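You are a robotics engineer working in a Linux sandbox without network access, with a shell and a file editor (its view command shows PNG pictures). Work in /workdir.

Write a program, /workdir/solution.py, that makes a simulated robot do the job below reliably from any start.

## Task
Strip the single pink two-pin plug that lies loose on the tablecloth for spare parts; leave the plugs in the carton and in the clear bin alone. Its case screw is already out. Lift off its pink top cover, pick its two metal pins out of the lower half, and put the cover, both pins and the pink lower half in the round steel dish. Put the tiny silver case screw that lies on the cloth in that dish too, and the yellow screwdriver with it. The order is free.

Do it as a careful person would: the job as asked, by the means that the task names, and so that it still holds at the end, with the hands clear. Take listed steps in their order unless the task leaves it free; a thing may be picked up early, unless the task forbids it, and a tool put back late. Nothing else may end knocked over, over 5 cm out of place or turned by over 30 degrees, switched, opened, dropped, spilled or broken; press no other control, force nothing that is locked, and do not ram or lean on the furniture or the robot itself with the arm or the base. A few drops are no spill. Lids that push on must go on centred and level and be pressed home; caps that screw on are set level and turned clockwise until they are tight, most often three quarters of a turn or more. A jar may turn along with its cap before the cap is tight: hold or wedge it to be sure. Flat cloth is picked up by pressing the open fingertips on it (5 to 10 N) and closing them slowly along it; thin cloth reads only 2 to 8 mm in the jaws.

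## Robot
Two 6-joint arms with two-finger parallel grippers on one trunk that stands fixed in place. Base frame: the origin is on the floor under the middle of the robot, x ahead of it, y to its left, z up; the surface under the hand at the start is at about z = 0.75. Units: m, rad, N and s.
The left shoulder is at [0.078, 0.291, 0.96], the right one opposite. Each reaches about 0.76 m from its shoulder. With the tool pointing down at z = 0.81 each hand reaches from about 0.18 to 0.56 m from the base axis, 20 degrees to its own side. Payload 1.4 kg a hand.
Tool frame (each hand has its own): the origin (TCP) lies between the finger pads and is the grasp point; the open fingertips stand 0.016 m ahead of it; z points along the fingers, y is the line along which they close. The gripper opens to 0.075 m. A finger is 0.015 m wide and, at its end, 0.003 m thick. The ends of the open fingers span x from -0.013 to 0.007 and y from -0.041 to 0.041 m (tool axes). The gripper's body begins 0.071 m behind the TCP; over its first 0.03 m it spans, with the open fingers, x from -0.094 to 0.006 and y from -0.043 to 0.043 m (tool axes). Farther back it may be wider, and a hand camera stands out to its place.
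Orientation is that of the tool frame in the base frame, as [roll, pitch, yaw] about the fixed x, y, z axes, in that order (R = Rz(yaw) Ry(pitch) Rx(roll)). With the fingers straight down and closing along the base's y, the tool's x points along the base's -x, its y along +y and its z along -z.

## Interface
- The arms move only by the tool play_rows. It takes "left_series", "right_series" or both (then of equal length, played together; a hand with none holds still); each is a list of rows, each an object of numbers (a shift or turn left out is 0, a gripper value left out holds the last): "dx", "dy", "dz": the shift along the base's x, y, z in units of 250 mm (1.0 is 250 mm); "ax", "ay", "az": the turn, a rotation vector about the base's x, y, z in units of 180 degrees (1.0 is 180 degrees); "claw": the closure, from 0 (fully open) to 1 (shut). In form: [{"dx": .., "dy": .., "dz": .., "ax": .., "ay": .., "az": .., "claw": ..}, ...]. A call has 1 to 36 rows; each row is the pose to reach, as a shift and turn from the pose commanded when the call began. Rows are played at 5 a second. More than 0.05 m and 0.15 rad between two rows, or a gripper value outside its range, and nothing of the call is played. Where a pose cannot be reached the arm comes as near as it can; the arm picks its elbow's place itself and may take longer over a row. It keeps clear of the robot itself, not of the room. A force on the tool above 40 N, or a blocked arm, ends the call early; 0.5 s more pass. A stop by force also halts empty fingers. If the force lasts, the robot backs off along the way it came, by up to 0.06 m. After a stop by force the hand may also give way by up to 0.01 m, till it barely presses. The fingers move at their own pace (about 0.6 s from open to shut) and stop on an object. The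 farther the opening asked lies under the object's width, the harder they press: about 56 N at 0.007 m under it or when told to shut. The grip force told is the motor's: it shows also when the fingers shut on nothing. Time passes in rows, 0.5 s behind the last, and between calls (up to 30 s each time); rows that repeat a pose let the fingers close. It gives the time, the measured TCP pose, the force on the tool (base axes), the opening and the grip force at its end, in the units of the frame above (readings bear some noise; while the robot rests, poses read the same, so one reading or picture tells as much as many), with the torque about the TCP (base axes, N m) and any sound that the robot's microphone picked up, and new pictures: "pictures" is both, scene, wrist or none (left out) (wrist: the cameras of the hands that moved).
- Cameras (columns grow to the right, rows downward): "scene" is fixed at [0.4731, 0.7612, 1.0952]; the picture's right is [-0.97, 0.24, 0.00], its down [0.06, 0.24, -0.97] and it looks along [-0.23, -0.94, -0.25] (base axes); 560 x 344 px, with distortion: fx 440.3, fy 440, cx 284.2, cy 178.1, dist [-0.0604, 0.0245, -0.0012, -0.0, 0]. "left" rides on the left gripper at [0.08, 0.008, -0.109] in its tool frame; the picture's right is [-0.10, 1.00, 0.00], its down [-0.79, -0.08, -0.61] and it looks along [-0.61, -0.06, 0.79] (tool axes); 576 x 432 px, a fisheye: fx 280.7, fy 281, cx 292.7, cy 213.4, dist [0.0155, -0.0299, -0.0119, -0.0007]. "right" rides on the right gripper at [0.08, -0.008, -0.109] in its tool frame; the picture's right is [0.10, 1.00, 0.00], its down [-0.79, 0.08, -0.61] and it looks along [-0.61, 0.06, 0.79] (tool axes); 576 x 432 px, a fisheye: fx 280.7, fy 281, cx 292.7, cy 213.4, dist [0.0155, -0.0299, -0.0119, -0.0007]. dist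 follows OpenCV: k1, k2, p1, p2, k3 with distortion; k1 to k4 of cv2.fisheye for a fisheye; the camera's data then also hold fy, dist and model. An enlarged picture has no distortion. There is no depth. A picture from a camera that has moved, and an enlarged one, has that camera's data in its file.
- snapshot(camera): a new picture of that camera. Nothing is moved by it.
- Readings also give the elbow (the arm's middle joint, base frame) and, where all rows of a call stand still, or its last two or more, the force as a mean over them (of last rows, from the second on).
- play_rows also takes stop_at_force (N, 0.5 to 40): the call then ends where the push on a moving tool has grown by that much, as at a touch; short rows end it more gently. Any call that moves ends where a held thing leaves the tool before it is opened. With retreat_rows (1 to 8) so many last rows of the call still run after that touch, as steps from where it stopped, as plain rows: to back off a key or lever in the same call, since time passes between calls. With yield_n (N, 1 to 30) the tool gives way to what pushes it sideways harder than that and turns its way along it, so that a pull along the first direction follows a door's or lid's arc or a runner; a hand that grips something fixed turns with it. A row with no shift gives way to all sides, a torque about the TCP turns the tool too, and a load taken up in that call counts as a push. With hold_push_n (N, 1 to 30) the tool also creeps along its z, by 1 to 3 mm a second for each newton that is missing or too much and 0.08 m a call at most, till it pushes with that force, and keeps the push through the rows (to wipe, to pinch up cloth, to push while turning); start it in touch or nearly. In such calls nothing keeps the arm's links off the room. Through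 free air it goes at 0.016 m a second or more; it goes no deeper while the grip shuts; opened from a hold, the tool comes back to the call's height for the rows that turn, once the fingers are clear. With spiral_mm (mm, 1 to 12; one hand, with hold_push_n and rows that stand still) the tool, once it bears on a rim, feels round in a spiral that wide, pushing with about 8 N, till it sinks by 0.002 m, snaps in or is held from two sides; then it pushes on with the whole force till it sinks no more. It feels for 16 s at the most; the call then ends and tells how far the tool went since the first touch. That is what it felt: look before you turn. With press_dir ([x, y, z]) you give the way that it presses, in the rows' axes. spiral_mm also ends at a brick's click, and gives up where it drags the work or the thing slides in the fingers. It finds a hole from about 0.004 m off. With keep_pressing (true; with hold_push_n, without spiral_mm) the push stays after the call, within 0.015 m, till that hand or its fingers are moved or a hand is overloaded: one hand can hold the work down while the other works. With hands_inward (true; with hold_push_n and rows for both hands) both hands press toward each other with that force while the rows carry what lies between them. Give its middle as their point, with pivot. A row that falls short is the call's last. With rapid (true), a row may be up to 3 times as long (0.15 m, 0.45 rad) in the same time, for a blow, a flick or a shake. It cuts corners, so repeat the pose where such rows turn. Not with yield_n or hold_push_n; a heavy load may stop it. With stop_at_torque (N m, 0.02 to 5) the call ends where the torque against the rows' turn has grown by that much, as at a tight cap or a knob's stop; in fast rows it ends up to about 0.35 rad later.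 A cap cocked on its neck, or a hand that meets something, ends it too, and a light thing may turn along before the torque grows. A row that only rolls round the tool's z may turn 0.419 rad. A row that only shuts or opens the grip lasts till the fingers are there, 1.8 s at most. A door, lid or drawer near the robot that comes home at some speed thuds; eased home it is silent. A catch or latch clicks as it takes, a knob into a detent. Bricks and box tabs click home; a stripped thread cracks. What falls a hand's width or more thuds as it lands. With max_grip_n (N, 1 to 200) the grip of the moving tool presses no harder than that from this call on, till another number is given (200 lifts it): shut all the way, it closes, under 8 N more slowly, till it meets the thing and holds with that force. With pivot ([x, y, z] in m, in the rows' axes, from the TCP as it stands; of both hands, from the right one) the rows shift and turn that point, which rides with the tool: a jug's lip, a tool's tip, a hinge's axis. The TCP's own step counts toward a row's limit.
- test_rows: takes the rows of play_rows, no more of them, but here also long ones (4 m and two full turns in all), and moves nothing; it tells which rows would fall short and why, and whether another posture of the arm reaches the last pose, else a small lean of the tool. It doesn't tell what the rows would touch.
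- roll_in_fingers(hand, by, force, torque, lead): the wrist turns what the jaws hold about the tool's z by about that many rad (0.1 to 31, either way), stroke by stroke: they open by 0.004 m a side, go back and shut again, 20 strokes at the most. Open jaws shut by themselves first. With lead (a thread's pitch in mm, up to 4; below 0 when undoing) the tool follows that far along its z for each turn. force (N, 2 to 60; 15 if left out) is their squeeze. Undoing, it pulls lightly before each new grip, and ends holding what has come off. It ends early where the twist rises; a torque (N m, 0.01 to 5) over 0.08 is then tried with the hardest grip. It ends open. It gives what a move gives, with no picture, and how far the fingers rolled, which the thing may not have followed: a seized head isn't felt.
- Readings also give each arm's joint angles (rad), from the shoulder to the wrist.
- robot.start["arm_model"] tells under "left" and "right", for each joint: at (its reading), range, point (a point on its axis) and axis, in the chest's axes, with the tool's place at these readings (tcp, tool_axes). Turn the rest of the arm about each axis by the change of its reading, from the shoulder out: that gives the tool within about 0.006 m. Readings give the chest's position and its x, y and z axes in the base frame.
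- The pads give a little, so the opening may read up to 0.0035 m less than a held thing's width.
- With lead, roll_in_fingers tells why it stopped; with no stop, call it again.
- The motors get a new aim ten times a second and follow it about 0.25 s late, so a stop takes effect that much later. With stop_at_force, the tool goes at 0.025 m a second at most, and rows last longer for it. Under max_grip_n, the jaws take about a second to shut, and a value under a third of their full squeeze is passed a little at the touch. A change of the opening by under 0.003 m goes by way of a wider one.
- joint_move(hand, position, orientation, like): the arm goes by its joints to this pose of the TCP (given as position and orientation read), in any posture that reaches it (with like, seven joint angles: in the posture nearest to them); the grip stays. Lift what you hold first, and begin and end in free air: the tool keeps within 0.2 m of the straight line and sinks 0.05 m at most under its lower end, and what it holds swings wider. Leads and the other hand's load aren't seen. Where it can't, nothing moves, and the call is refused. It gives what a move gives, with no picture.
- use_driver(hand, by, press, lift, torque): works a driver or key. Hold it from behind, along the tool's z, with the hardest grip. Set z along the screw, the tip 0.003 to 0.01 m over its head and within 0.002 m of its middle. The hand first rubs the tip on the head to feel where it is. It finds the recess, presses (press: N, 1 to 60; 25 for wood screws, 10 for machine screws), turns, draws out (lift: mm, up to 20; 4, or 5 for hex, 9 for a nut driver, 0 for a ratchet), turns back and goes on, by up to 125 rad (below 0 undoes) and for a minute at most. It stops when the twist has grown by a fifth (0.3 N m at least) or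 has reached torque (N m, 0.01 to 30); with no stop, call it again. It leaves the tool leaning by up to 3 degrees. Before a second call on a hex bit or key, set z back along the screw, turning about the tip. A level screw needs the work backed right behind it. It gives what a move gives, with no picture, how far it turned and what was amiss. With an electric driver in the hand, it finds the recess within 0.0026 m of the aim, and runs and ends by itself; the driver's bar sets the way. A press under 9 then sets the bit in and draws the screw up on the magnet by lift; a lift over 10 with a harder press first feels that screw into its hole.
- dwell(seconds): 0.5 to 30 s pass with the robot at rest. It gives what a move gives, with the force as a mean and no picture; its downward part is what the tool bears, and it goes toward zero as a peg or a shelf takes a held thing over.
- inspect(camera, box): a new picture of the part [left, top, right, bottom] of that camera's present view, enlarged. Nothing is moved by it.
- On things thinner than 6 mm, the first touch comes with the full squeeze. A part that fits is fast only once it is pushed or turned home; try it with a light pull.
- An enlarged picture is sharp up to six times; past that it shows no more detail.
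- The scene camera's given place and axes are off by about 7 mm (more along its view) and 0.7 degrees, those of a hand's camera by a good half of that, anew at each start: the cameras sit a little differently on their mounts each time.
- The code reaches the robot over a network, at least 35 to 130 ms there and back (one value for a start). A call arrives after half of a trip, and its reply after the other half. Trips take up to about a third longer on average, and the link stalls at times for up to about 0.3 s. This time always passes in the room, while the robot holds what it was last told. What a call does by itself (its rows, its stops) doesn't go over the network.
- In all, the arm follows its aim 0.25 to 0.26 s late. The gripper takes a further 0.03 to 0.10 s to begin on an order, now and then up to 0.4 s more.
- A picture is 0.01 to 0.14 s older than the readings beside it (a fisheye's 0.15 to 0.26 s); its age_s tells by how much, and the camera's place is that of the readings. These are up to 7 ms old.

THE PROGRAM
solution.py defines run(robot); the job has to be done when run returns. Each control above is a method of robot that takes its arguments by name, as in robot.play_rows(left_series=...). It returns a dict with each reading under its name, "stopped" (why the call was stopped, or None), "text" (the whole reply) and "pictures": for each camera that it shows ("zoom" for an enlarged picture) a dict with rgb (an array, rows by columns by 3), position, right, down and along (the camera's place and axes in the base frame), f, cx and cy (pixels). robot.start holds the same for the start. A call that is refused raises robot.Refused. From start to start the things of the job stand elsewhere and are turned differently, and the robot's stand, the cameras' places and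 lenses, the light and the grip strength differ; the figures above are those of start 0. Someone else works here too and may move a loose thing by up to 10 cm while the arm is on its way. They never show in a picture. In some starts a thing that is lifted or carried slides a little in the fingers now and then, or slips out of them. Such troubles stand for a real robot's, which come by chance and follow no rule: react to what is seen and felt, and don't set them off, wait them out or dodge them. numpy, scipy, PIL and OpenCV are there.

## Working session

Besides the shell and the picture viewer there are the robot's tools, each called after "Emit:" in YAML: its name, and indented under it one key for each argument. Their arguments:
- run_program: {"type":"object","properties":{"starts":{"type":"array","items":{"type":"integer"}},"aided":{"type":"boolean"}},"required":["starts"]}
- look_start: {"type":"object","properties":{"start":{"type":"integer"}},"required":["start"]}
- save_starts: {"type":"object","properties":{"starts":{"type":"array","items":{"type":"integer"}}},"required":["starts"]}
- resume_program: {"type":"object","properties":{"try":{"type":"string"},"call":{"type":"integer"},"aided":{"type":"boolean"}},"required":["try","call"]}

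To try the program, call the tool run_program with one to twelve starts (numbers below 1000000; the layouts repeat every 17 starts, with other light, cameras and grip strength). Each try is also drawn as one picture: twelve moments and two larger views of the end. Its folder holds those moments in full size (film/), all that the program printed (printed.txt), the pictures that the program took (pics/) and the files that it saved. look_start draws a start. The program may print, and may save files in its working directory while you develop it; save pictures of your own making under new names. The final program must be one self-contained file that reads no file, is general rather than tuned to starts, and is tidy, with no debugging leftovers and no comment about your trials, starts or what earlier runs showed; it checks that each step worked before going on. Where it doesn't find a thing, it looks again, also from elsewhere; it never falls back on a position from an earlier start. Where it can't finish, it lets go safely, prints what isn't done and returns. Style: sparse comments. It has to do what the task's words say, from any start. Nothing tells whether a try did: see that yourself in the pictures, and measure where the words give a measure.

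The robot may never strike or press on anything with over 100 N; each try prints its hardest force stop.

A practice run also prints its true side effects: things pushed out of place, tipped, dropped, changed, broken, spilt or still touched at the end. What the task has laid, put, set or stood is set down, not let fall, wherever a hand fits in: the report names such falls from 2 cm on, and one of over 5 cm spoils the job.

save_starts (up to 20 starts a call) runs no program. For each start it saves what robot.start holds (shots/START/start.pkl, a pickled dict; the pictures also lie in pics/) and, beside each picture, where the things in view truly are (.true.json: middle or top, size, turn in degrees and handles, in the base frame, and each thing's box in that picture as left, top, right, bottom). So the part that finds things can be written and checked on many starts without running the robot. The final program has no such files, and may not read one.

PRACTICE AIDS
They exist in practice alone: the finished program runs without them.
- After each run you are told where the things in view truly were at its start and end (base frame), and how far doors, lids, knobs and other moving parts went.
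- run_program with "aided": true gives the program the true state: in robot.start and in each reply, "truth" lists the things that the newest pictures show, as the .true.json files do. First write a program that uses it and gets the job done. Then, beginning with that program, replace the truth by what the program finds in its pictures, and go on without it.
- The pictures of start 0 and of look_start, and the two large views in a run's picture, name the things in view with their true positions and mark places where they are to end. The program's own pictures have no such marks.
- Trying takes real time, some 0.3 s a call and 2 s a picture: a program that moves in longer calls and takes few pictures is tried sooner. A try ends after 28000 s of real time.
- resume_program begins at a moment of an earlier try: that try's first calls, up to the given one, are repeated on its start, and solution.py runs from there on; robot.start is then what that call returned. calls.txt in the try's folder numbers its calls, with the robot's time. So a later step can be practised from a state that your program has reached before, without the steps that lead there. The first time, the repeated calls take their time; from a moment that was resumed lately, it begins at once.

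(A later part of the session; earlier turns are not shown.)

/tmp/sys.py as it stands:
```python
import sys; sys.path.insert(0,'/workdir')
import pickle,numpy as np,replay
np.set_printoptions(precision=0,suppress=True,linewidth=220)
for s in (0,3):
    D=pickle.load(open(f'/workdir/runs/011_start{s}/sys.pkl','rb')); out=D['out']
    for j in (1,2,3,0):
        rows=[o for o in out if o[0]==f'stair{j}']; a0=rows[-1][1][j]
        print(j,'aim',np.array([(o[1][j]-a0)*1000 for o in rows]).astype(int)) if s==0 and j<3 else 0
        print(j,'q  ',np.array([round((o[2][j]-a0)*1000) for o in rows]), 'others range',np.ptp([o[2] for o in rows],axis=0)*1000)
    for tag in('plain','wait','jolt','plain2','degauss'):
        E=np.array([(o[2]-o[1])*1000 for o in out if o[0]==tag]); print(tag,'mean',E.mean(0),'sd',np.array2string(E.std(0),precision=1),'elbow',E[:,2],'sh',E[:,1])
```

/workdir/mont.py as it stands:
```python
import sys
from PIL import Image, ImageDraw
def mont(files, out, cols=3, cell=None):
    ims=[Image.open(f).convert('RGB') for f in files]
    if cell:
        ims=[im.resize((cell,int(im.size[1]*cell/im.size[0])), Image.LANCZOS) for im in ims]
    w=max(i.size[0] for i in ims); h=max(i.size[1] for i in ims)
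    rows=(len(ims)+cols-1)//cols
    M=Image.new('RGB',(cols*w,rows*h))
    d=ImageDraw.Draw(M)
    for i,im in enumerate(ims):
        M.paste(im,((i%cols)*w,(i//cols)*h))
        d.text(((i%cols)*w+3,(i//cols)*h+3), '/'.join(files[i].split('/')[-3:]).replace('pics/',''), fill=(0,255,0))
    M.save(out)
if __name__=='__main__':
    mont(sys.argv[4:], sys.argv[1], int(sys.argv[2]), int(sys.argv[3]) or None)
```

Emit:
run_program:
  starts: [385954,733997,977135,565787,40420,891169,498249]

```text
start 385954: the program ran to its end; ended at 429 s after 257 calls; force stops 0; side effects: none; picture: runs/026_start385954/film.png
truly, at the start (base frame, m): plug cover middle [0.429, 0.0, 0.762], turned -90.0 degrees; parts dish top [0.381, -0.166, 0.764], turned -165.0 degrees; plug pin middle [0.501, -0.044, 0.754], turned -148.0 degrees; plug pin middle [0.473, 0.115, 0.754], turned 21.0 degrees; upper-row plug middle [0.429, 0.0, 0.754], turned -90.0 degrees; yellow screwdriver middle [0.366, 0.145, 0.759], turned 120.0 degrees; steel parts dish middle [0.381, -0.166, 0.771], turned -165.0 degrees
truly, at the end (base frame, m): plug cover middle [0.387, -0.2, 0.768], turned -76.0 degrees; parts dish top [0.381, -0.166, 0.764], turned -165.0 degrees; plug pin middle [0.413, -0.169, 0.766], turned 51.0 degrees; plug pin middle [0.397, -0.14, 0.768], turned 43.0 degrees; upper-row plug middle [0.361, -0.138, 0.768], turned -69.0 degrees; case screw middle [0.387, -0.164, 0.771], turned 94.0 degrees; yellow screwdriver middle [0.392, -0.159, 0.787], turned 21.0 degrees; steel parts dish middle [0.381, -0.166, 0.771], turned -165.0 degrees; terminal screw middle [0.403, -0.175, 0.767], turned to 0.8 degrees (shut 720.0, open 0.0); terminal screw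 middle [0.404, -0.147, 0.772], turned to 0.1 degrees (shut 720.0, open 0.0)
truly, parts that move: previous channel key slides from 0 (shut) to 1 (open) mm: -0 at the start, -0 to -0 on the way, -0 at the end; next channel key slides from 0 (shut) to 1 (open) mm: -0 at the start, -0 to -0 on the way, -0 at the end; volume down key slides from 0 (shut) to 1 (open) mm: -0 at the start, -0 to -0 on the way, -0 at the end; volume up key slides from 0 (shut) to 1 (open) mm: -0 at the start, -0 to -0 on the way, -0 at the end; carton lock tab turns from 0 (shut) to 120 (open) degrees: 165 at the start, 165 to 165 on the way, 165 at the end; wide carton flap turns from 0 (shut) to 120 (open) degrees: 214 at the start, 214 to 214 on the way, 214 at the end; terminal screw turns from 720 (shut) to 0 (open) degrees: 0 at the start, 0 to 0 on the way, 0 at the end; terminal screw turns from 720 (shut) to 0 (open) degrees: 0 at the start, 0 to 0 on the way, 0 at the end
Everything is in the dish.

start 733997: the program ran to its end; ended at 493 s after 300 calls; force stops 11, the hardest at 40 N; side effects: none; picture: runs/026_start733997/film.png
truly, at the start (base frame, m): plug cover middle [0.449, 0.032, 0.762], turned -90.0 degrees; parts dish top [0.508, -0.102, 0.764], turned 102.0 degrees; plug pin middle [0.558, 0.122, 0.754], turned 29.0 degrees; plug pin middle [0.428, 0.089, 0.754], turned 57.0 degrees; upper-row plug middle [0.449, 0.032, 0.754], turned -90.0 degrees; yellow screwdriver middle [0.361, 0.229, 0.759], turned 49.0 degrees; steel parts dish middle [0.508, -0.102, 0.771], turned 102.0 degrees; previous channel key middle [0.583, 0.457, 0.772], slid to -0.0 (shut 0.0, open 0.001); next channel key middle [0.596, 0.457, 0.772], slid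 to -0.0 (shut 0.0, open 0.001); remote control middle [0.579, 0.47, 0.761], turned -92.0 degrees; volume down key middle [0.584, 0.483, 0.772], slid to -0.0 (shut 0.0, open 0.001); socket box middle [0.7, -0.192, 0.769], turned -62.0 degrees
truly, at the end (base frame, m): plug cover middle [0.489, -0.123, 0.768], turned -128.0 degrees; parts dish top [0.508, -0.102, 0.764], turned 102.0 degrees; plug pin middle [0.532, -0.1, 0.768], turned 40.0 degrees; plug pin middle [0.537, -0.123, 0.766], turned -61.0 degrees; upper-row plug middle [0.525, -0.066, 0.768], turned -125.0 degrees; case screw middle [0.52, -0.108, 0.766], turned -115.0 degrees; yellow screwdriver middle [0.528, -0.103, 0.784], turned -31.0 degrees; previous channel key middle [0.583, 0.457, 0.772], slid to -0.0 (shut 0.0, open 0.001); remote control middle [0.579, 0.47, 0.761], turned -92.0 degrees; volume down key middle [0.584, 0.483, 0.772], slid to -0.0 (shut 0.0, open 0.001); next channel key middle [0.596, 0.457, 0.772], slid to -0.0 (shut 0.0, open 0.001)
truly, parts that move: previous channel key slides from 0 (shut) to 1 (open) mm: -0 at the start, -0 to -0 on the way, -0 at the end; next channel key slides from 0 (shut) to 1 (open) mm: -0 at the start, -0 to -0 on the way, -0 at the end; volume down key slides from 0 (shut) to 1 (open) mm: -0 at the start, -0 to -0 on the way, -0 at the end; terminal screw turns from 720 (shut) to 0 (open) degrees: 0 at the start, 0 to 0 on the way, 0 at the end; terminal screw turns from 720 (shut) to 0 (open) degrees: 0 at the start, 0 to 0 on the way, 0 at the end; terminal screw turns from 720 (shut) to 0 (open) degrees: 0 at the start, 0 to 0 on the way, 0 at the end; wide carton flap turns from 0 (shut) to 120 (open) degrees: 214 at the start, 214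 to 214 on the way, 214 at the end; volume up key slides from 0 (shut) to 1 (open) mm: -0 at the start, -0 to -0 on the way, -0 at the end
stopped in row 5 (left hand): the force on the tool passed its limit at 40 N (the readings are from after the stop); the commanded pose is now the measured one
stopped in row 4 (left hand): the force on the tool passed its limit at 40 N (the readings are from after the stop); the commanded pose is now the measured one
stopped in row 4 (left hand): the force on the tool passed its limit at 40 N (the readings are from after the stop); the commanded pose is now the measured one
stopped in row 4 (left hand): the force on the tool passed its limit at 40 N (the readings are from after the stop); the commanded pose is now the measured one
stopped in row 4 (left hand): the force on the tool passed its limit at 40 N (the readings are from after the stop); the commanded pose is now the measured one
stopped in row 3 (left hand): the force on the tool passed its limit at 40 N (the readings are from after the stop); the commanded pose is now the measured one
stopped in row 3 (left hand): the force on the tool passed its limit at 40 N (the readings are from after the stop); the commanded pose is now the measured one
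stopped in row 4 (left hand): the force on the tool passed its limit at 40 N (the readings are from after the stop); the commanded pose is now the measured one
stopped in row 3 (left hand): the force on the tool passed its limit at 40 N (the readings are from after the stop); the commanded pose is now the measured one
stopped in row 3 (left hand): the force on the tool passed its limit at 40 N (the readings are from after the stop); the commanded pose is now the measured one
stopped in row 3 (left hand): the force on the tool passed its limit at 40 N (the readings are from after the stop); the commanded pose is now the measured one
Everything is in the dish.

start 977135: the program ran to its end; ended at 412 s after 255 calls; force stops 0; side effects: none; picture: runs/026_start977135/film.png
truly, at the start (base frame, m): plug cover middle [0.436, 0.0, 0.762], turned -90.0 degrees; parts dish top [0.384, -0.211, 0.764], turned 156.0 degrees; plug pin middle [0.383, 0.052, 0.754], turned 148.0 degrees; plug pin middle [0.358, 0.097, 0.754], turned 84.0 degrees; upper-row plug middle [0.436, 0.0, 0.754], turned -90.0 degrees; yellow screwdriver middle [0.502, 0.224, 0.759], turned 8.0 degrees; steel parts dish middle [0.384, -0.211, 0.771], turned 156.0 degrees
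truly, at the end (base frame, m): plug cover middle [0.355, -0.229, 0.769], turned -139.0 degrees; parts dish top [0.384, -0.211, 0.764], turned 156.0 degrees; plug pin middle [0.392, -0.237, 0.766], turned -8.0 degrees; plug pin middle [0.416, -0.225, 0.768], turned -165.0 degrees; upper-row plug middle [0.398, -0.182, 0.768], turned -145.0 degrees; case screw middle [0.387, -0.215, 0.771], turned 89.0 degrees; yellow screwdriver middle [0.39, -0.221, 0.787], turned -52.0 degrees; steel parts dish middle [0.384, -0.211, 0.771], turned 156.0 degrees; terminal screw middle [0.413, -0.216, 0.772], turned to 0.0 degrees (shut 720.0, open 0.0)
truly, parts that move: terminal screw turns from 720 (shut) to 0 (open) degrees: 0 at the start, 0 to 0 on the way, 0 at the end; red wire turns from -90 (shut) to 90 (open) degrees: -0 at the start, -0 to -0 on the way, -0 at the end; white wire turns from -90 (shut) to 90 (open) degrees: -0 at the start, -0 to -0 on the way, -0 at the end; carton lock tab turns from 0 (shut) to 120 (open) degrees: 165 at the start, 165 to 165 on the way, 165 at the end; wide carton flap turns from 0 (shut) to 120 (open) degrees: 214 at the start, 214 to 214 on the way, 214 at the end; previous channel key slides from 0 (shut) to 1 (open) mm: -0 at the start, -0 to -0 on the way, -0 at the end; next channel key slides from 0 (shut) to 1 (open) mm: -0 at the start, -0 to -0 on the way, -0 at the end; volume down key slides from 0 (shut) to 1 (open) mm: -0 at the start, -0 to -0 on the way, -0 at the end
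Everything is in the dish.

start 565787: the program ran to its end; ended at 435 s after 270 calls; force stops 0; side effects: none; picture: runs/026_start565787/film.png
truly, at the start (base frame, m): plug cover middle [0.488, -0.05, 0.762], turned -90.0 degrees; parts dish top [0.388, -0.222, 0.764], turned -56.0 degrees; plug pin middle [0.439, -0.045, 0.754], turned -160.0 degrees; plug pin middle [0.376, -0.062, 0.754], turned -129.0 degrees; upper-row plug middle [0.488, -0.05, 0.754], turned -90.0 degrees; yellow screwdriver middle [0.583, 0.181, 0.759], turned -4.0 degrees; steel parts dish middle [0.388, -0.222, 0.771], turned -56.0 degrees
truly, at the end (base frame, m): plug cover middle [0.398, -0.192, 0.768], turned -125.0 degrees; parts dish top [0.388, -0.222, 0.764], turned -56.0 degrees; plug pin middle [0.413, -0.22, 0.768], turned 137.0 degrees; plug pin middle [0.406, -0.246, 0.768], turned -64.0 degrees; upper-row plug middle [0.362, -0.245, 0.768], turned -115.0 degrees; yellow screwdriver middle [0.398, -0.23, 0.784], turned -42.0 degrees; terminal screw middle [0.397, -0.25, 0.772], turned to 0.0 degrees (shut 720.0, open 0.0); steel parts dish middle [0.388, -0.222, 0.771], turned -56.0 degrees; terminal screw middle [0.419, -0.213, 0.772], turned to 0.1 degrees (shut 720.0, open 0.0); remote control middle [0.579, 0.42, 0.761], turned -92.0 degrees
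truly, parts that move: terminal screw turns from 720 (shut) to 0 (open) degrees: 0 at the start, 0 to 0 on the way, 0 at the end; terminal screw turns from 720 (shut) to 0 (open) degrees: 0 at the start, 0 to 0 on the way, 0 at the end; terminal screw turns from 720 (shut) to 0 (open) degrees: 0 at the start, 0 to 0 on the way, 0 at the end; wide carton flap turns from 0 (shut) to 120 (open) degrees: 214 at the start, 214 to 214 on the way, 214 at the end; carton lock tab turns from 0 (shut) to 120 (open) degrees: 165 at the start, 165 to 165 on the way, 165 at the end; previous channel key slides from 0 (shut) to 1 (open) mm: -0 at the start, -0 to -0 on the way, -0 at the end; volume down key slides from 0 (shut) to 1 (open) mm: -0 at the start, -0 to -0 on the way, -0 at the end; volume up key slides from 0 (shut) to 1 (open) mm: -0 at the start, -0 to -0 on the way, -0 at the end
Everything is in the dish.

start 40420: the program ran to its end; ended at 442 s after 255 calls; force stops 0; side effects: none; picture: runs/026_start40420/film.png
truly, at the start (base frame, m): plug cover middle [0.424, 0.05, 0.762], turned -90.0 degrees; parts dish top [0.354, -0.19, 0.764], turned 128.0 degrees; plug pin middle [0.515, 0.124, 0.754], turned 47.0 degrees; upper-row plug middle [0.424, 0.05, 0.754], turned -90.0 degrees; yellow screwdriver middle [0.608, 0.169, 0.759], turned -4.0 degrees; steel parts dish middle [0.354, -0.19, 0.771], turned 128.0 degrees
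truly, at the end (base frame, m): plug cover middle [0.373, -0.163, 0.768], turned -122.0 degrees; parts dish top [0.354, -0.19, 0.764], turned 128.0 degrees; plug pin middle [0.379, -0.196, 0.768], turned 28.0 degrees; plug pin middle [0.362, -0.218, 0.768], turned 46.0 degrees; upper-row plug middle [0.327, -0.211, 0.768], turned -138.0 degrees; case screw middle [0.363, -0.201, 0.766], turned -129.0 degrees; yellow screwdriver middle [0.363, -0.199, 0.784], turned -54.0 degrees; terminal screw middle [0.384, -0.205, 0.772], turned to 0.1 degrees (shut 720.0, open 0.0); steel parts dish middle [0.354, -0.19, 0.771], turned 128.0 degrees; remote control middle [0.629, 0.52, 0.761], turned -92.0 degrees
truly, parts that move: terminal screw turns from 720 (shut) to 0 (open) degrees: 0 at the start, 0 to 0.1 on the way, 0.1 at the end; carton lock tab turns from 0 (shut) to 120 (open) degrees: 165 at the start, 165 to 165 on the way, 165 at the end; wide carton flap turns from 0 (shut) to 120 (open) degrees: 214 at the start, 214 to 214 on the way, 214 at the end; narrow carton flap turns from 0 (shut) to 120 (open) degrees: 103 at the start, 103 to 103 on the way, 103 at the end; previous channel key slides from 0 (shut) to 1 (open) mm: -0 at the start, -0 to -0 on the way, -0 at the end; next channel key slides from 0 (shut) to 1 (open) mm: -0 at the start, -0 to -0 on the way, -0 at the end; volume down key slides from 0 (shut) to 1 (open) mm: -0 at the start, -0 to -0 on the way, -0 at the end; volume up key slides from 0 (shut) to 1 (open) mm: -0 at the start, -0 to -0 on the way, -0 at the end
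Everything is in the dish.

start 891169: the program ran to its end; ended at 447 s after 265 calls; force stops 0; side effects: none; picture: runs/026_start891169/film.png
truly, at the start (base frame, m): plug cover middle [0.494, 0.05, 0.762], turned -90.0 degrees; parts dish top [0.428, -0.091, 0.764], turned 1.0 degrees; plug pin middle [0.563, 0.091, 0.754], turned -121.0 degrees; plug pin middle [0.401, 0.1, 0.754], turned 4.0 degrees; upper-row plug middle [0.494, 0.05, 0.754], turned -90.0 degrees; yellow screwdriver middle [0.568, 0.201, 0.759], turned -129.0 degrees; steel parts dish middle [0.428, -0.091, 0.771], turned 1.0 degrees
truly, at the end (base frame, m): plug cover middle [0.412, -0.059, 0.768], turned 147.0 degrees; parts dish top [0.428, -0.091, 0.764], turned 1.0 degrees; plug pin middle [0.398, -0.101, 0.768], turned 171.0 degrees; plug pin middle [0.418, -0.119, 0.768], turned -75.0 degrees; upper-row plug middle [0.455, -0.111, 0.768], turned 173.0 degrees; case screw middle [0.423, -0.104, 0.766], turned -103.0 degrees; yellow screwdriver middle [0.409, -0.099, 0.784], turned -145.0 degrees; terminal screw middle [0.409, -0.121, 0.772], turned to 0.0 degrees (shut 720.0, open 0.0); terminal screw middle [0.399, -0.091, 0.772], turned to 0.0 degrees (shut 720.0, open 0.0); steel parts dish middle [0.428, -0.091, 0.771], turned 1.0 degrees
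truly, parts that move: terminal screw turns from 720 (shut) to 0 (open) degrees: 0 at the start, 0 to 0 on the way, 0 at the end; terminal screw turns from 720 (shut) to 0 (open) degrees: 0 at the start, 0 to 0 on the way, 0 at the end; terminal screw turns from 720 (shut) to 0 (open) degrees: 0 at the start, 0 to 0 on the way, 0 at the end; carton lock tab turns from 0 (shut) to 120 (open) degrees: 165 at the start, 165 to 165 on the way, 165 at the end; wide carton flap turns from 0 (shut) to 120 (open) degrees: 214 at the start, 214 to 214 on the way, 214 at the end; previous channel key slides from 0 (shut) to 1 (open) mm: -0 at the start, -0 to -0 on the way, -0 at the end; next channel key slides from 0 (shut) to 1 (open) mm: -0 at the start, -0 to -0 on the way, -0 at the end; volume down key slides from 0 (shut) to 1 (open) mm: -0 at the start, -0 to -0 on the way, -0 at the end
Everything is in the dish.

start 498249: the program ran to its end; ended at 416 s after 253 calls; force stops 0; side effects: none; picture: runs/026_start498249/film.png
truly, at the start (base frame, m): plug cover middle [0.417, 0.0, 0.762], turned -90.0 degrees; parts dish top [0.425, -0.127, 0.764], turned 96.0 degrees; plug pin middle [0.327, 0.084, 0.754], turned 112.0 degrees; plug pin middle [0.314, -0.036, 0.754], turned 161.0 degrees; upper-row plug middle [0.417, 0.0, 0.754], turned -90.0 degrees; yellow screwdriver middle [0.462, 0.105, 0.759], turned 145.0 degrees; steel parts dish middle [0.425, -0.127, 0.771], turned 96.0 degrees
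truly, at the end (base frame, m): plug cover middle [0.442, -0.157, 0.768], turned -58.0 degrees; parts dish top [0.425, -0.127, 0.764], turned 96.0 degrees; plug pin middle [0.454, -0.128, 0.768], turned 108.0 degrees; plug pin middle [0.438, -0.101, 0.768], turned 78.0 degrees; upper-row plug middle [0.399, -0.106, 0.768], turned -50.0 degrees; case screw middle [0.43, -0.124, 0.771], turned -47.0 degrees; yellow screwdriver middle [0.434, -0.107, 0.784], turned 40.0 degrees; steel parts dish middle [0.425, -0.127, 0.771], turned 96.0 degrees; terminal screw middle [0.463, -0.125, 0.772], turned to 0.0 degrees (shut 720.0, open 0.0); terminal screw middle [0.447, -0.103, 0.772], turned to 0.0 degrees (shut 720.0, open 0.0)
truly, parts that move: terminal screw turns from 720 (shut) to 0 (open) degrees: 0 at the start, 0 to 0 on the way, 0 at the end; carton lock tab turns from 0 (shut) to 120 (open) degrees: 165 at the start, 165 to 165 on the way, 165 at the end; wide carton flap turns from 0 (shut) to 120 (open) degrees: 214 at the start, 214 to 214 on the way, 214 at the end; previous channel key slides from 0 (shut) to 1 (open) mm: -0 at the start, -0 to -0 on the way, -0 at the end; next channel key slides from 0 (shut) to 1 (open) mm: -0 at the start, -0 to -0 on the way, -0 at the end; volume down key slides from 0 (shut) to 1 (open) mm: -0 at the start, -0 to -0 on the way, -0 at the end; volume up key slides from 0 (shut) to 1 (open) mm: -0 at the start, -0 to -0 on the way, -0 at the end; remote power key slides from 0 (shut) to 1 (open) mm: -0 at the start, -0 to -0 on the way, -0 at the end
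Everything is in the dish.
```

```bash
cd /workdir; ls runs/026_start733997 runs/026_start733997/film; ls runs/026_start733997/pics | wc -l; cut -c1-200 runs/026_start733997/calls.txt | sed -n 1,140p
```

```text
runs/026_start733997:
calls.txt
film
film.png
pics
printed.txt
solution.py

runs/026_start733997/film:
00_0s.png
01_17s.png
02_81s.png
03_110s.png
04_132s.png
05_170s.png
06_203s.png
07_252s.png
08_295s.png
09_348s.png
10_429s.png
11_493s.png
136
1 1.1 s dwell
2 1.2 s snapshot
3 1.3 s inspect
4 1.4 s inspect
5 2.5 s snapshot
6 2.6 s inspect
7 2.8 s inspect
8 6.1 s play_rows
9 7.2 s dwell
10 7.3 s snapshot
11 7.4 s snapshot
12 10.4 s play_rows
13 11.5 s dwell
14 11.6 s snapshot
15 11.8 s snapshot
16 16.2 s play_rows
17 17.3 s dwell
18 17.4 s snapshot
19 17.5 s snapshot
20 20.0 s play_rows
21 21.1 s dwell
22 21.2 s snapshot
23 21.3 s snapshot
24 25.7 s play_rows
25 26.8 s dwell
26 26.9 s snapshot
27 27.0 s snapshot
28 30.1 s play_rows
29 31.2 s dwell
30 31.4 s snapshot
31 31.5 s snapshot
32 64.7 s play_rows
33 66.5 s play_rows
34 67.6 s dwell
35 67.7 s snapshot
36 68.9 s inspect
37 81.3 s play_rows
38 82.4 s dwell
39 83.5 s dwell
40 83.6 s snapshot
41 85.2 s inspect
42 88.0 s play_rows
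43 89.1 s dwell
44 89.2 s snapshot
45 90.4 s inspect
46 90.8 s inspect
47 91.5 s inspect
48 92.1 s inspect
49 92.5 s inspect
50 92.6 s inspect
51 93.0 s inspect
52 103.2 s play_rows
53 110.2 s play_rows
54 111.4 s dwell
55 111.5 s snapshot
56 112.6 s inspect
57 117.7 s play_rows
58 120.1 s play_rows
59 121.2 s dwell
60 121.3 s snapshot
61 123.6 s play_rows
62 124.6 s play_rows
63 125.6 s play_rows
64 126.6 s play_rows
65 127.6 s play_rows
66 128.7 s play_rows
67 129.7 s play_rows
68 130.7 s play_rows
69 131.7 s play_rows
70 132.7 s play_rows
71 133.8 s play_rows
72 134.8 s play_rows
73 135.8 s play_rows
74 138.0 s play_rows
75 139.7 s play_rows
76 141.7 s play_rows
77 145.2 s play_rows
78 146.3 s dwell
79 146.4 s snapshot
80 148.9 s play_rows
81 150.8 s play_rows
82 151.8 s play_rows
83 152.8 s play_rows
84 153.8 s play_rows
85 154.8 s play_rows
86 156.3 s play_rows
87 157.7 s play_rows
88 159.3 s play_rows
89 160.4 s dwell
90 160.5 s snapshot
91 161.3 s inspect
92 162.7 s play_rows
93 164.0 s play_rows
94 169.9 s play_rows
95 175.1 s play_rows
96 176.2 s dwell
97 176.3 s snapshot
98 177.7 s inspect
99 182.1 s play_rows
100 184.8 s play_rows
101 185.9 s dwell
102 186.0 s snapshot
103 188.8 s play_rows
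104 189.8 s play_rows
105 190.8 s play_rows
106 191.9 s play_rows
107 192.9 s play_rows
108 193.9 s play_rows
109 194.9 s play_rows
110 195.9 s play_rows
111 197.0 s play_rows
112 199.7 s play_rows
113 201.4 s play_rows
114 203.4 s play_rows
115 207.9 s play_rows
116 209.1 s dwell
117 209.2 s snapshot
118 211.6 s play_rows
119 213.5 s play_rows
120 214.5 s play_rows
121 215.5 s play_rows
122 217.1 s play_rows
123 218.1 s play_rows
124 219.1 s play_rows
125 220.1 s play_rows
126 221.5 s play_rows
127 223.0 s play_rows
128 225.1 s play_rows
129 226.4 s play_rows
130 227.6 s play_rows
131 229.1 s play_rows
132 230.4 s play_rows
133 231.4 s play_rows
134 232.7 s play_rows
135 234.0 s play_rows
136 235.1 s play_rows
137 236.7 s play_rows
138 237.9 s play_rows
139 239.2 s play_rows
140 240.0 s joint_move
```

View /workdir/runs/026_start733997/film.png

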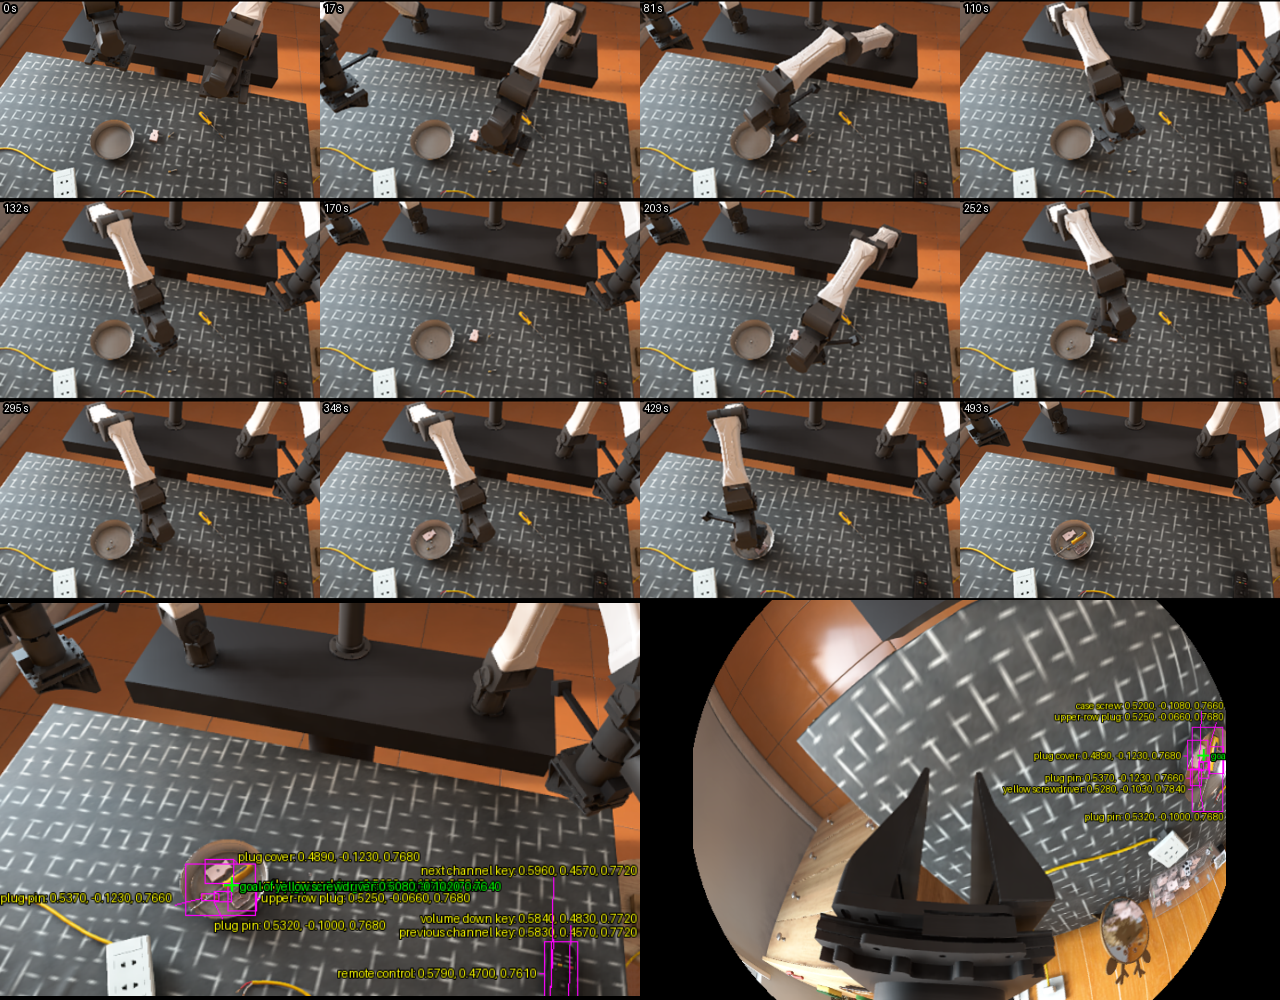

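```bash
cd /workdir && cat build.sh src/dev_rec.py lg.py; ls runs/026_start733997/pics | sed -n 50,80p; cut -c1-200 runs/026_start733997/calls.txt | sed -n 140,150p
```

```text
#!/bin/sh
# build.sh [1=dev looks] ["fault", ...]
cd /workdir && cat src/[a-z]_*.py src/dev_rec.py > solution.py && echo "DEV_LOOKS = ${1:-0}" >> solution.py && echo "DEV_FAULTS = [$2]" >> solution.py && python3 -m py_compile solution.py
import pickle as _pickle, time as _time, traceback as _tb
np.set_printoptions(precision=3, suppress=True, linewidth=200, legacy='1.25')
_state = dict(robot=None, lines=[], views=[], t0=_time.process_time())


DEV_LIMIT = 520


def debug(*a):
    r = _state['robot']
    _state['lines'].append(f'[c{len(r._log) - 1} p{r._pic}] ' + ' '.join(str(x) for x in a))


def print(*a, _print=print):
    debug('PRINT', *a)
    if a and isinstance(a[0], Exception) and not isinstance(a[0], Trouble):
        debug(_tb.format_exc())
    if _state.get('last') != str(a):
        _print(f"[c{len(_state['robot']._log) - 1}]", *[str(x)[:150] for x in a])
    _state['last'] = str(a)


def dev_look(job, arm, thing):
    if DEV_LOOKS and arm.load is None:
        view = job.rig.look(arm)
        job.rig.zoom(arm, thing.p + 0.004 * UP, 0.04)
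        debug('dev', thing.shape, thing.p, thing.yaw)
    elif DEV_LOOKS:
        job.rig.look(arm)
        job.rig.zoom(arm, arm.pose[0], 0.03)


class Recorder:
    def __init__(self, robot):
        self._robot, self._log, self._pic = robot, [], 0
        self.Refused = robot.Refused
        self.start = robot.start
        self._keep('start', {}, robot.start)

    def _keep(self, name, args, r):
        light = {k: v for k, v in r.items() if k != 'pictures'}
        light['pictures'] = {c: {k: v for k, v in p.items() if k != 'rgb'} for c, p in (r.get('pictures') or {}).items()}
        self._pic += bool(r.get('pictures'))
        self._log.append((name, args, light))
        if r.get('stopped'):
            debug('STOPPED', r['stopped'], '|', r['text'][:300])

    def __getattr__(self, name):
        def call(**args):
            if len(self._log) > DEV_LIMIT: raise TimeoutError('dev call limit')
            r = getattr(self._robot, name)(**args)
            self._keep(name, args, r)
            return r
        return call


_place = Rig.place_view
def _place_view(self, arm, picture):
    view = _place(self, arm, picture)
    view.call, view.arm, view.tip, view.held = len(self.robot._log) - 1, arm.name, arm.pose, arm.load is not None
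    _state['views'].append(view)
    V = _state['views']
    for k in range(14, len(V) - 40):
        if not isinstance(V[k], dict): V[k] = _light(V[k])
    for old in V[max(14, len(V) - 40):-6]: old.cache = {}
    return view
def _light(v):
    return v if isinstance(v, dict) else dict({k: x for k, x in v.__dict__.items() if k not in ('rgb', 'cache', 'clear')}, clear=cv2.imencode('.png', v.clear)[1])
Rig.place_view = _place_view


_deliver, _approach = Job.deliver, Job.approach
def _chance(what):
    left = _state.setdefault('faults', [x for f in DEV_FAULTS for x in _rng().choice(f.split('|')).split('+')] if 'faults' not in _state else None)
    if what in left:
        left.remove(what); debug('INJECT', what)
        return True
    return False
def _rng():
    return _state.setdefault('rng', np.random.default_rng(int(abs(_state['robot'].start['left_position'][0]) * 1e4)))
def _deliver_with_faults(self):
    thing, grip = self.held
    arm, rig = grip.arm, self.rig
    for name, part in (('lift', 0), ('drop', _rng().uniform(0, 0.45)), ('neardrop', _rng().uniform(0.5, 0.8)), ('dishdrop', _rng().uniform(0.85, 1.0))):
        if _chance(f'{name} {thing.kind}'):
            place = self.plan_into_dish(thing, grip) or grip
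            self.park(rig.other(arm))
            aims = arm.path([(cruising(place.p, place.R, arm.load), place.R)], 0.03)
            k = int(part * len(aims)) + 1
            rig.play({arm: aims[:k] if part else [arm.aim] * 2})
            if _chance(f'tumble {thing.kind}'):
                p, R = arm.pose
                rig.move(arm, (p, R @ turn([0.0, 0.5, 0.0] if thing.kind == 'screw' else [0.5, 0, 0])))
            rig.grip(arm, arm.width + 0.012)
            rig.grip(arm, 0.0)
            arm.aim, arm.astray = arm.q, True
            raise Trouble('injected slip')
    if thing.kind == 'screwdriver' and self.plan_into_dish(thing, grip) and _chance('rimdrop screwdriver'):
        place = self.plan_into_dish(thing, grip); left = thing.carried(grip, place.p, place.R, FLOOR)
        self.travel(arm, place.p + (self.dish - 0.125 * heading(left.yaw) - left.p) * [1, 1, 0], place.R, dip=0.015)
        rig.grip(arm, arm.width + 0.012); rig.grip(arm, 0.0)
        raise Trouble('injected rim slip')
    if _chance('move dish'):
        d = _rng().uniform(0.05, 0.1) * heading(_rng().uniform(0, 6.28))
        self.dish = self.dish + d
        for t in self.stored: t.p = t.p + d
    return _deliver(self)
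def _approach_with_faults(self, thing):
    if _chance(f'move {thing.kind}'):
        for _ in range(50):
            p = thing.p + _rng().uniform(0.03, 0.1) * heading(_rng().uniform(0, 6.28))
            if self.on_cloth(p) and norm(p - self.dish) > 0.12 and p[0] > 0.27 and min(a.radius(p) for a in self.rig.arms) < 0.58:
                thing.p = p
                break
    return _approach(self, thing)
Job.deliver, Job.approach = _deliver_with_faults, _approach_with_faults


def run(robot):
    robot = _state['robot'] = Recorder(robot)
    job = Job(robot)
    try:
        job.do()
        print(job.report())
    except Exception:
        print(_tb.format_exc()[-900:])
    finally:
        views = [_light(v) for v in _state['views']]
        _pickle.dump(dict(log=robot._log, views=views, dish=job.dish, things=[t.__dict__ for t in job.stored + job.lying]), open('log.pkl', 'wb'))
        debug('cpu', round(_time.process_time() - _state['t0']))
        open('debug.txt', 'w').write('\n'.join(_state['lines']) + '\n')
#!/usr/bin/env python3
"""lg.py RUN lo hi [arm]: readings per call"""
import sys,pickle,os,numpy as np
np.set_printoptions(precision=4,suppress=True,linewidth=220)
run=sys.argv[1]; run=run if os.path.isdir(run) else 'runs/'+run
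log=pickle.load(open(run+'/log.pkl','rb'))['log']
for c in range(int(sys.argv[2]),int(sys.argv[3])+1):
    n,a,r=log[c]
    if n in('snapshot','inspect'): continue
    for arm in ('left','right'):
        if arm+'_series' in a or a.get('hand')==arm:
            s=a.get(arm+'_series',[{}]); l=s[-1]
            print(c,arm[0],len(s),'d',np.round([l.get(k,0)*250 for k in('dx','dy','dz')],1),'p',np.array(r[arm+'_position']),'F',np.round(r[arm+'_force'],1),'w',r[arm+'_gripper_width'],'q',np.round(r[arm+'_joint angles'],2)[[0,1,3,4,5,6]] if len(sys.argv)>4 else '',r.get('stopped') or '')
048_zoom.png
052_left.json
052_left.png
053_zoom.json
053_zoom.png
054_zoom.json
054_zoom.png
055_zoom.json
055_zoom.png
056_zoom.json
056_zoom.png
057_zoom.json
057_zoom.png
058_zoom.json
058_zoom.png
059_zoom.json
059_zoom.png
065_right.json
065_right.png
066_zoom.json
066_zoom.png
071_right.json
071_right.png
093_right.json
093_right.png
106_right.json
106_right.png
107_zoom.json
107_zoom.png
114_left.json
114_left.png
140 240.0 s joint_move
141 245.4 s play_rows
142 251.8 s play_rows
143 252.9 s dwell
144 253.0 s snapshot
145 254.4 s inspect
146 258.1 s play_rows
147 260.4 s play_rows
148 261.5 s dwell
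149 261.6 s snapshot
150 263.5 s play_rows
```

View /workdir/runs/026_start565787/film.png

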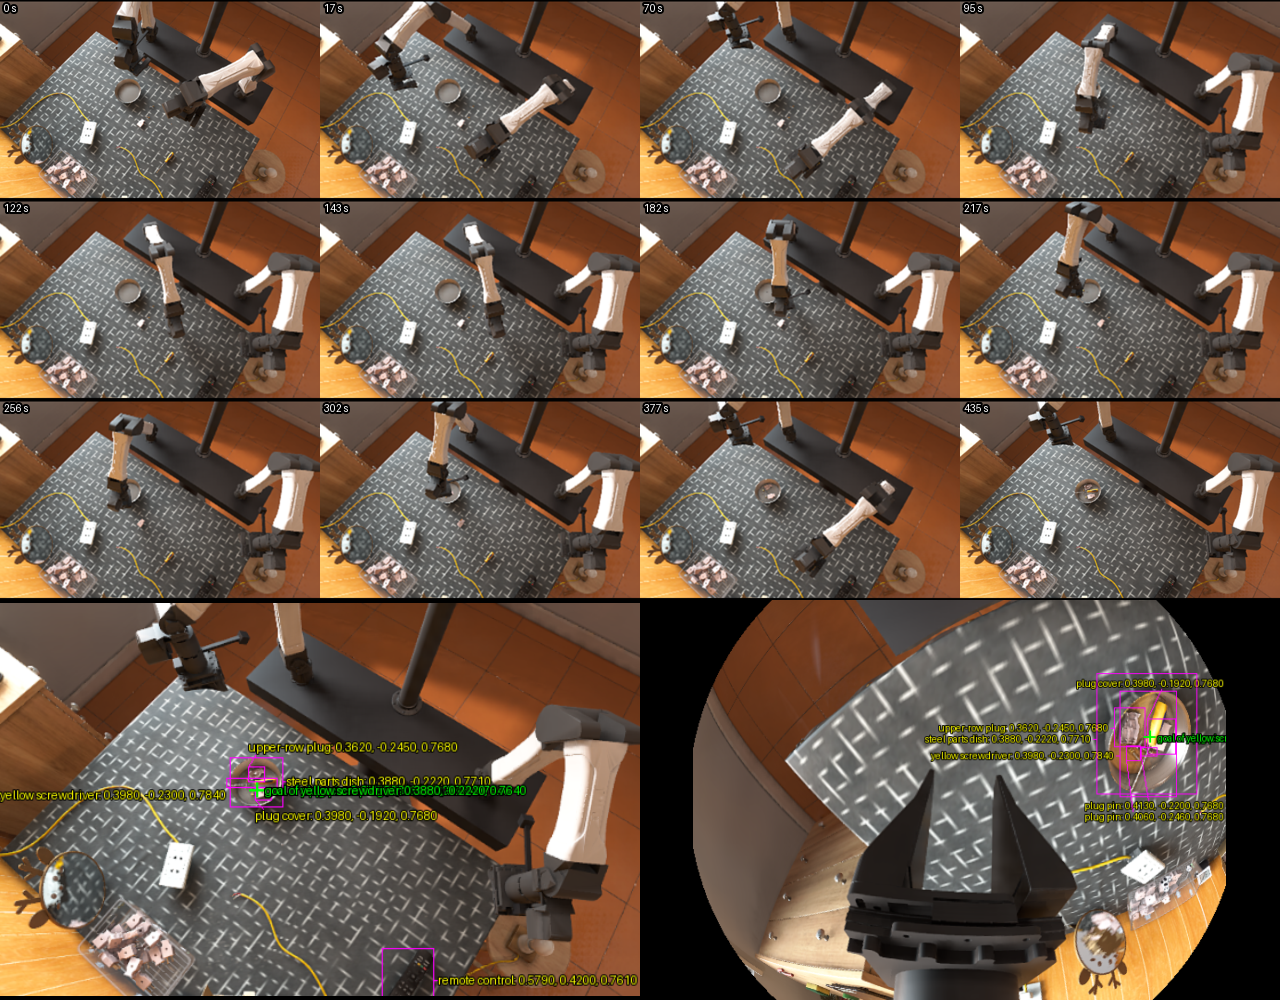

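```bash
cd /workdir && ls runs/026_start565787/pics/*zoom.png | tail -14; python3 mont.py /tmp/m1.png 4 400 $(ls runs/026_start565787/pics/*zoom.png | tail -12)
```

```text
runs/026_start565787/pics/060_zoom.png
runs/026_start565787/pics/065_zoom.png
runs/026_start565787/pics/113_zoom.png
runs/026_start565787/pics/119_zoom.png
runs/026_start565787/pics/149_zoom.png
runs/026_start565787/pics/154_zoom.png
runs/026_start565787/pics/186_zoom.png
runs/026_start565787/pics/192_zoom.png
runs/026_start565787/pics/226_zoom.png
runs/026_start565787/pics/233_zoom.png
runs/026_start565787/pics/261_zoom.png
runs/026_start565787/pics/268_zoom.png
runs/026_start565787/pics/269_zoom.png
runs/026_start565787/pics/300_zoom.png
```

View /tmp/m1.png

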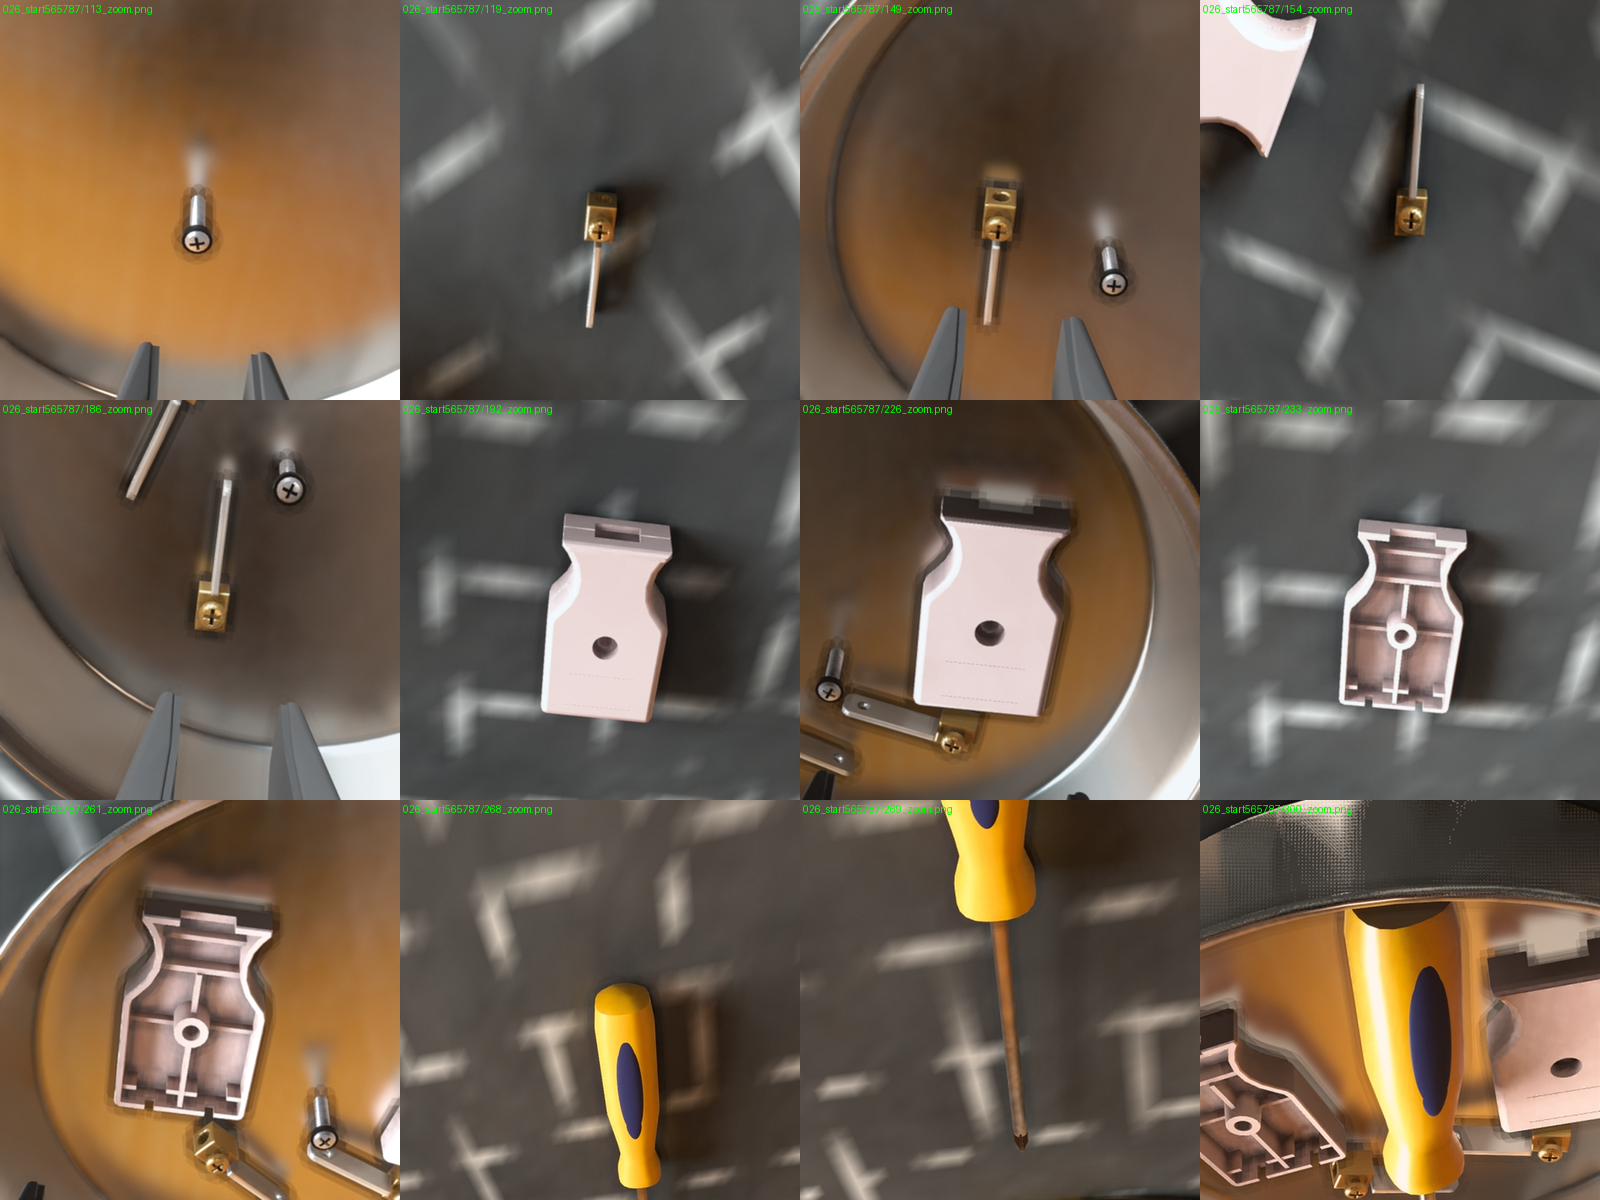

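```bash
cd /workdir && ./build.sh 0 && sed -i 's/^DEV_LIMIT = 520/DEV_LIMIT = 146/' solution.py && grep -n "^DEV_" solution.py
```

```text
1737:DEV_LIMIT = 146
1863:DEV_LOOKS = 0
1864:DEV_FAULTS = []
```

Emit:
run_program:
  starts: [733997]
  aided: true

```text
start 733997: the program ran to its end; ended at 260 s after 146 calls; force stops 0; side effects: boxed plug pin b is still touched; boxed plug pin b screw is still touched; picture: runs/027_start733997/film.png
truly, at the start (base frame, m): plug cover middle [0.449, 0.032, 0.762], turned -90.0 degrees; parts dish top [0.508, -0.102, 0.764], turned 102.0 degrees; plug pin middle [0.558, 0.122, 0.754], turned 29.0 degrees; plug pin middle [0.428, 0.089, 0.754], turned 57.0 degrees; upper-row plug middle [0.449, 0.032, 0.754], turned -90.0 degrees; yellow screwdriver middle [0.361, 0.229, 0.759], turned 49.0 degrees; steel parts dish middle [0.508, -0.102, 0.771], turned 102.0 degrees; previous channel key middle [0.583, 0.457, 0.772], slid to -0.0 (shut 0.0, open 0.001); next channel key middle [0.596, 0.457, 0.772], slid to -0.0 (shut 0.0, open 0.001); remote control middle [0.579, 0.47, 0.761], turned -92.0 degrees; volume down key middle [0.584, 0.483, 0.772], slid to -0.0 (shut 0.0, open 0.001); socket box middle [0.7, -0.192, 0.769], turned -62.0 degrees
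truly, at the end (base frame, m): plug cover middle [0.449, 0.032, 0.762], turned -90.0 degrees; parts dish top [0.508, -0.102, 0.764], turned 102.0 degrees; plug pin middle [0.531, -0.102, 0.768], turned 40.0 degrees; plug pin middle [0.53, -0.124, 0.775], turned -4.0 degrees; upper-row plug middle [0.449, 0.032, 0.754], turned -90.0 degrees; case screw middle [0.513, -0.105, 0.771], turned -98.0 degrees; yellow screwdriver middle [0.361, 0.229, 0.759], turned 49.0 degrees; terminal screw middle [0.529, -0.134, 0.78], turned to 0.1 degrees (shut 720.0, open 0.0); steel parts dish middle [0.508, -0.102, 0.771], turned 102.0 degrees; red wire root middle [0.661, -0.015, 0.753], turned to -0.0 degrees (shut -90.0, open 90.0); socket box middle [0.7, -0.192, 0.769], turned -62.0 degrees; red wire middle [0.67, -0.023, 0.753], turned to -0.0 degrees (shut -90.0, open 90.0); stripped lead end middle [0.657, -0.004, 0.753], turned -75.0 degrees; white wire root middle [0.665, -0.013, 0.753], turned to 0.0 degrees (shut -90.0, open 90.0); white wire middle [0.677, -0.016, 0.753], turned to -0.0 degrees (shut -90.0, open 90.0); previous channel key middle [0.583, 0.457, 0.772], slid to -0.0 (shut 0.0, open 0.001)
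truly, parts that move: previous channel key slides from 0 (shut) to 1 (open) mm: -0 at the start, -0 to -0 on the way, -0 at the end; next channel key slides from 0 (shut) to 1 (open) mm: -0 at the start, -0 to -0 on the way, -0 at the end; volume down key slides from 0 (shut) to 1 (open) mm: -0 at the start, -0 to -0 on the way, -0 at the end; terminal screw turns from 720 (shut) to 0 (open) degrees: 0 at the start, 0 to 0 on the way, 0 at the end; terminal screw turns from 720 (shut) to 0 (open) degrees: 0 at the start, 0 to 0 on the way, 0 at the end; terminal screw turns from 720 (shut) to 0 (open) degrees: 0 at the start, 0 to 0.1 on the way, 0.1 at the end; wide carton flap turns from 0 (shut) to 120 (open) degrees: 214 at the start, 214 to 214 on the way, 214 at the end; volume up key slides from 0 (shut) to 1 (open) mm: -0 at the start, -0 to -0 on the way, -0 at the end
[c146] lution.py", line 1630, in deliver
    return self.check_stored(arm, self.set_down(place, FLOOR))
                                  ~~~~~~~~~~~~~^^^^^^
```

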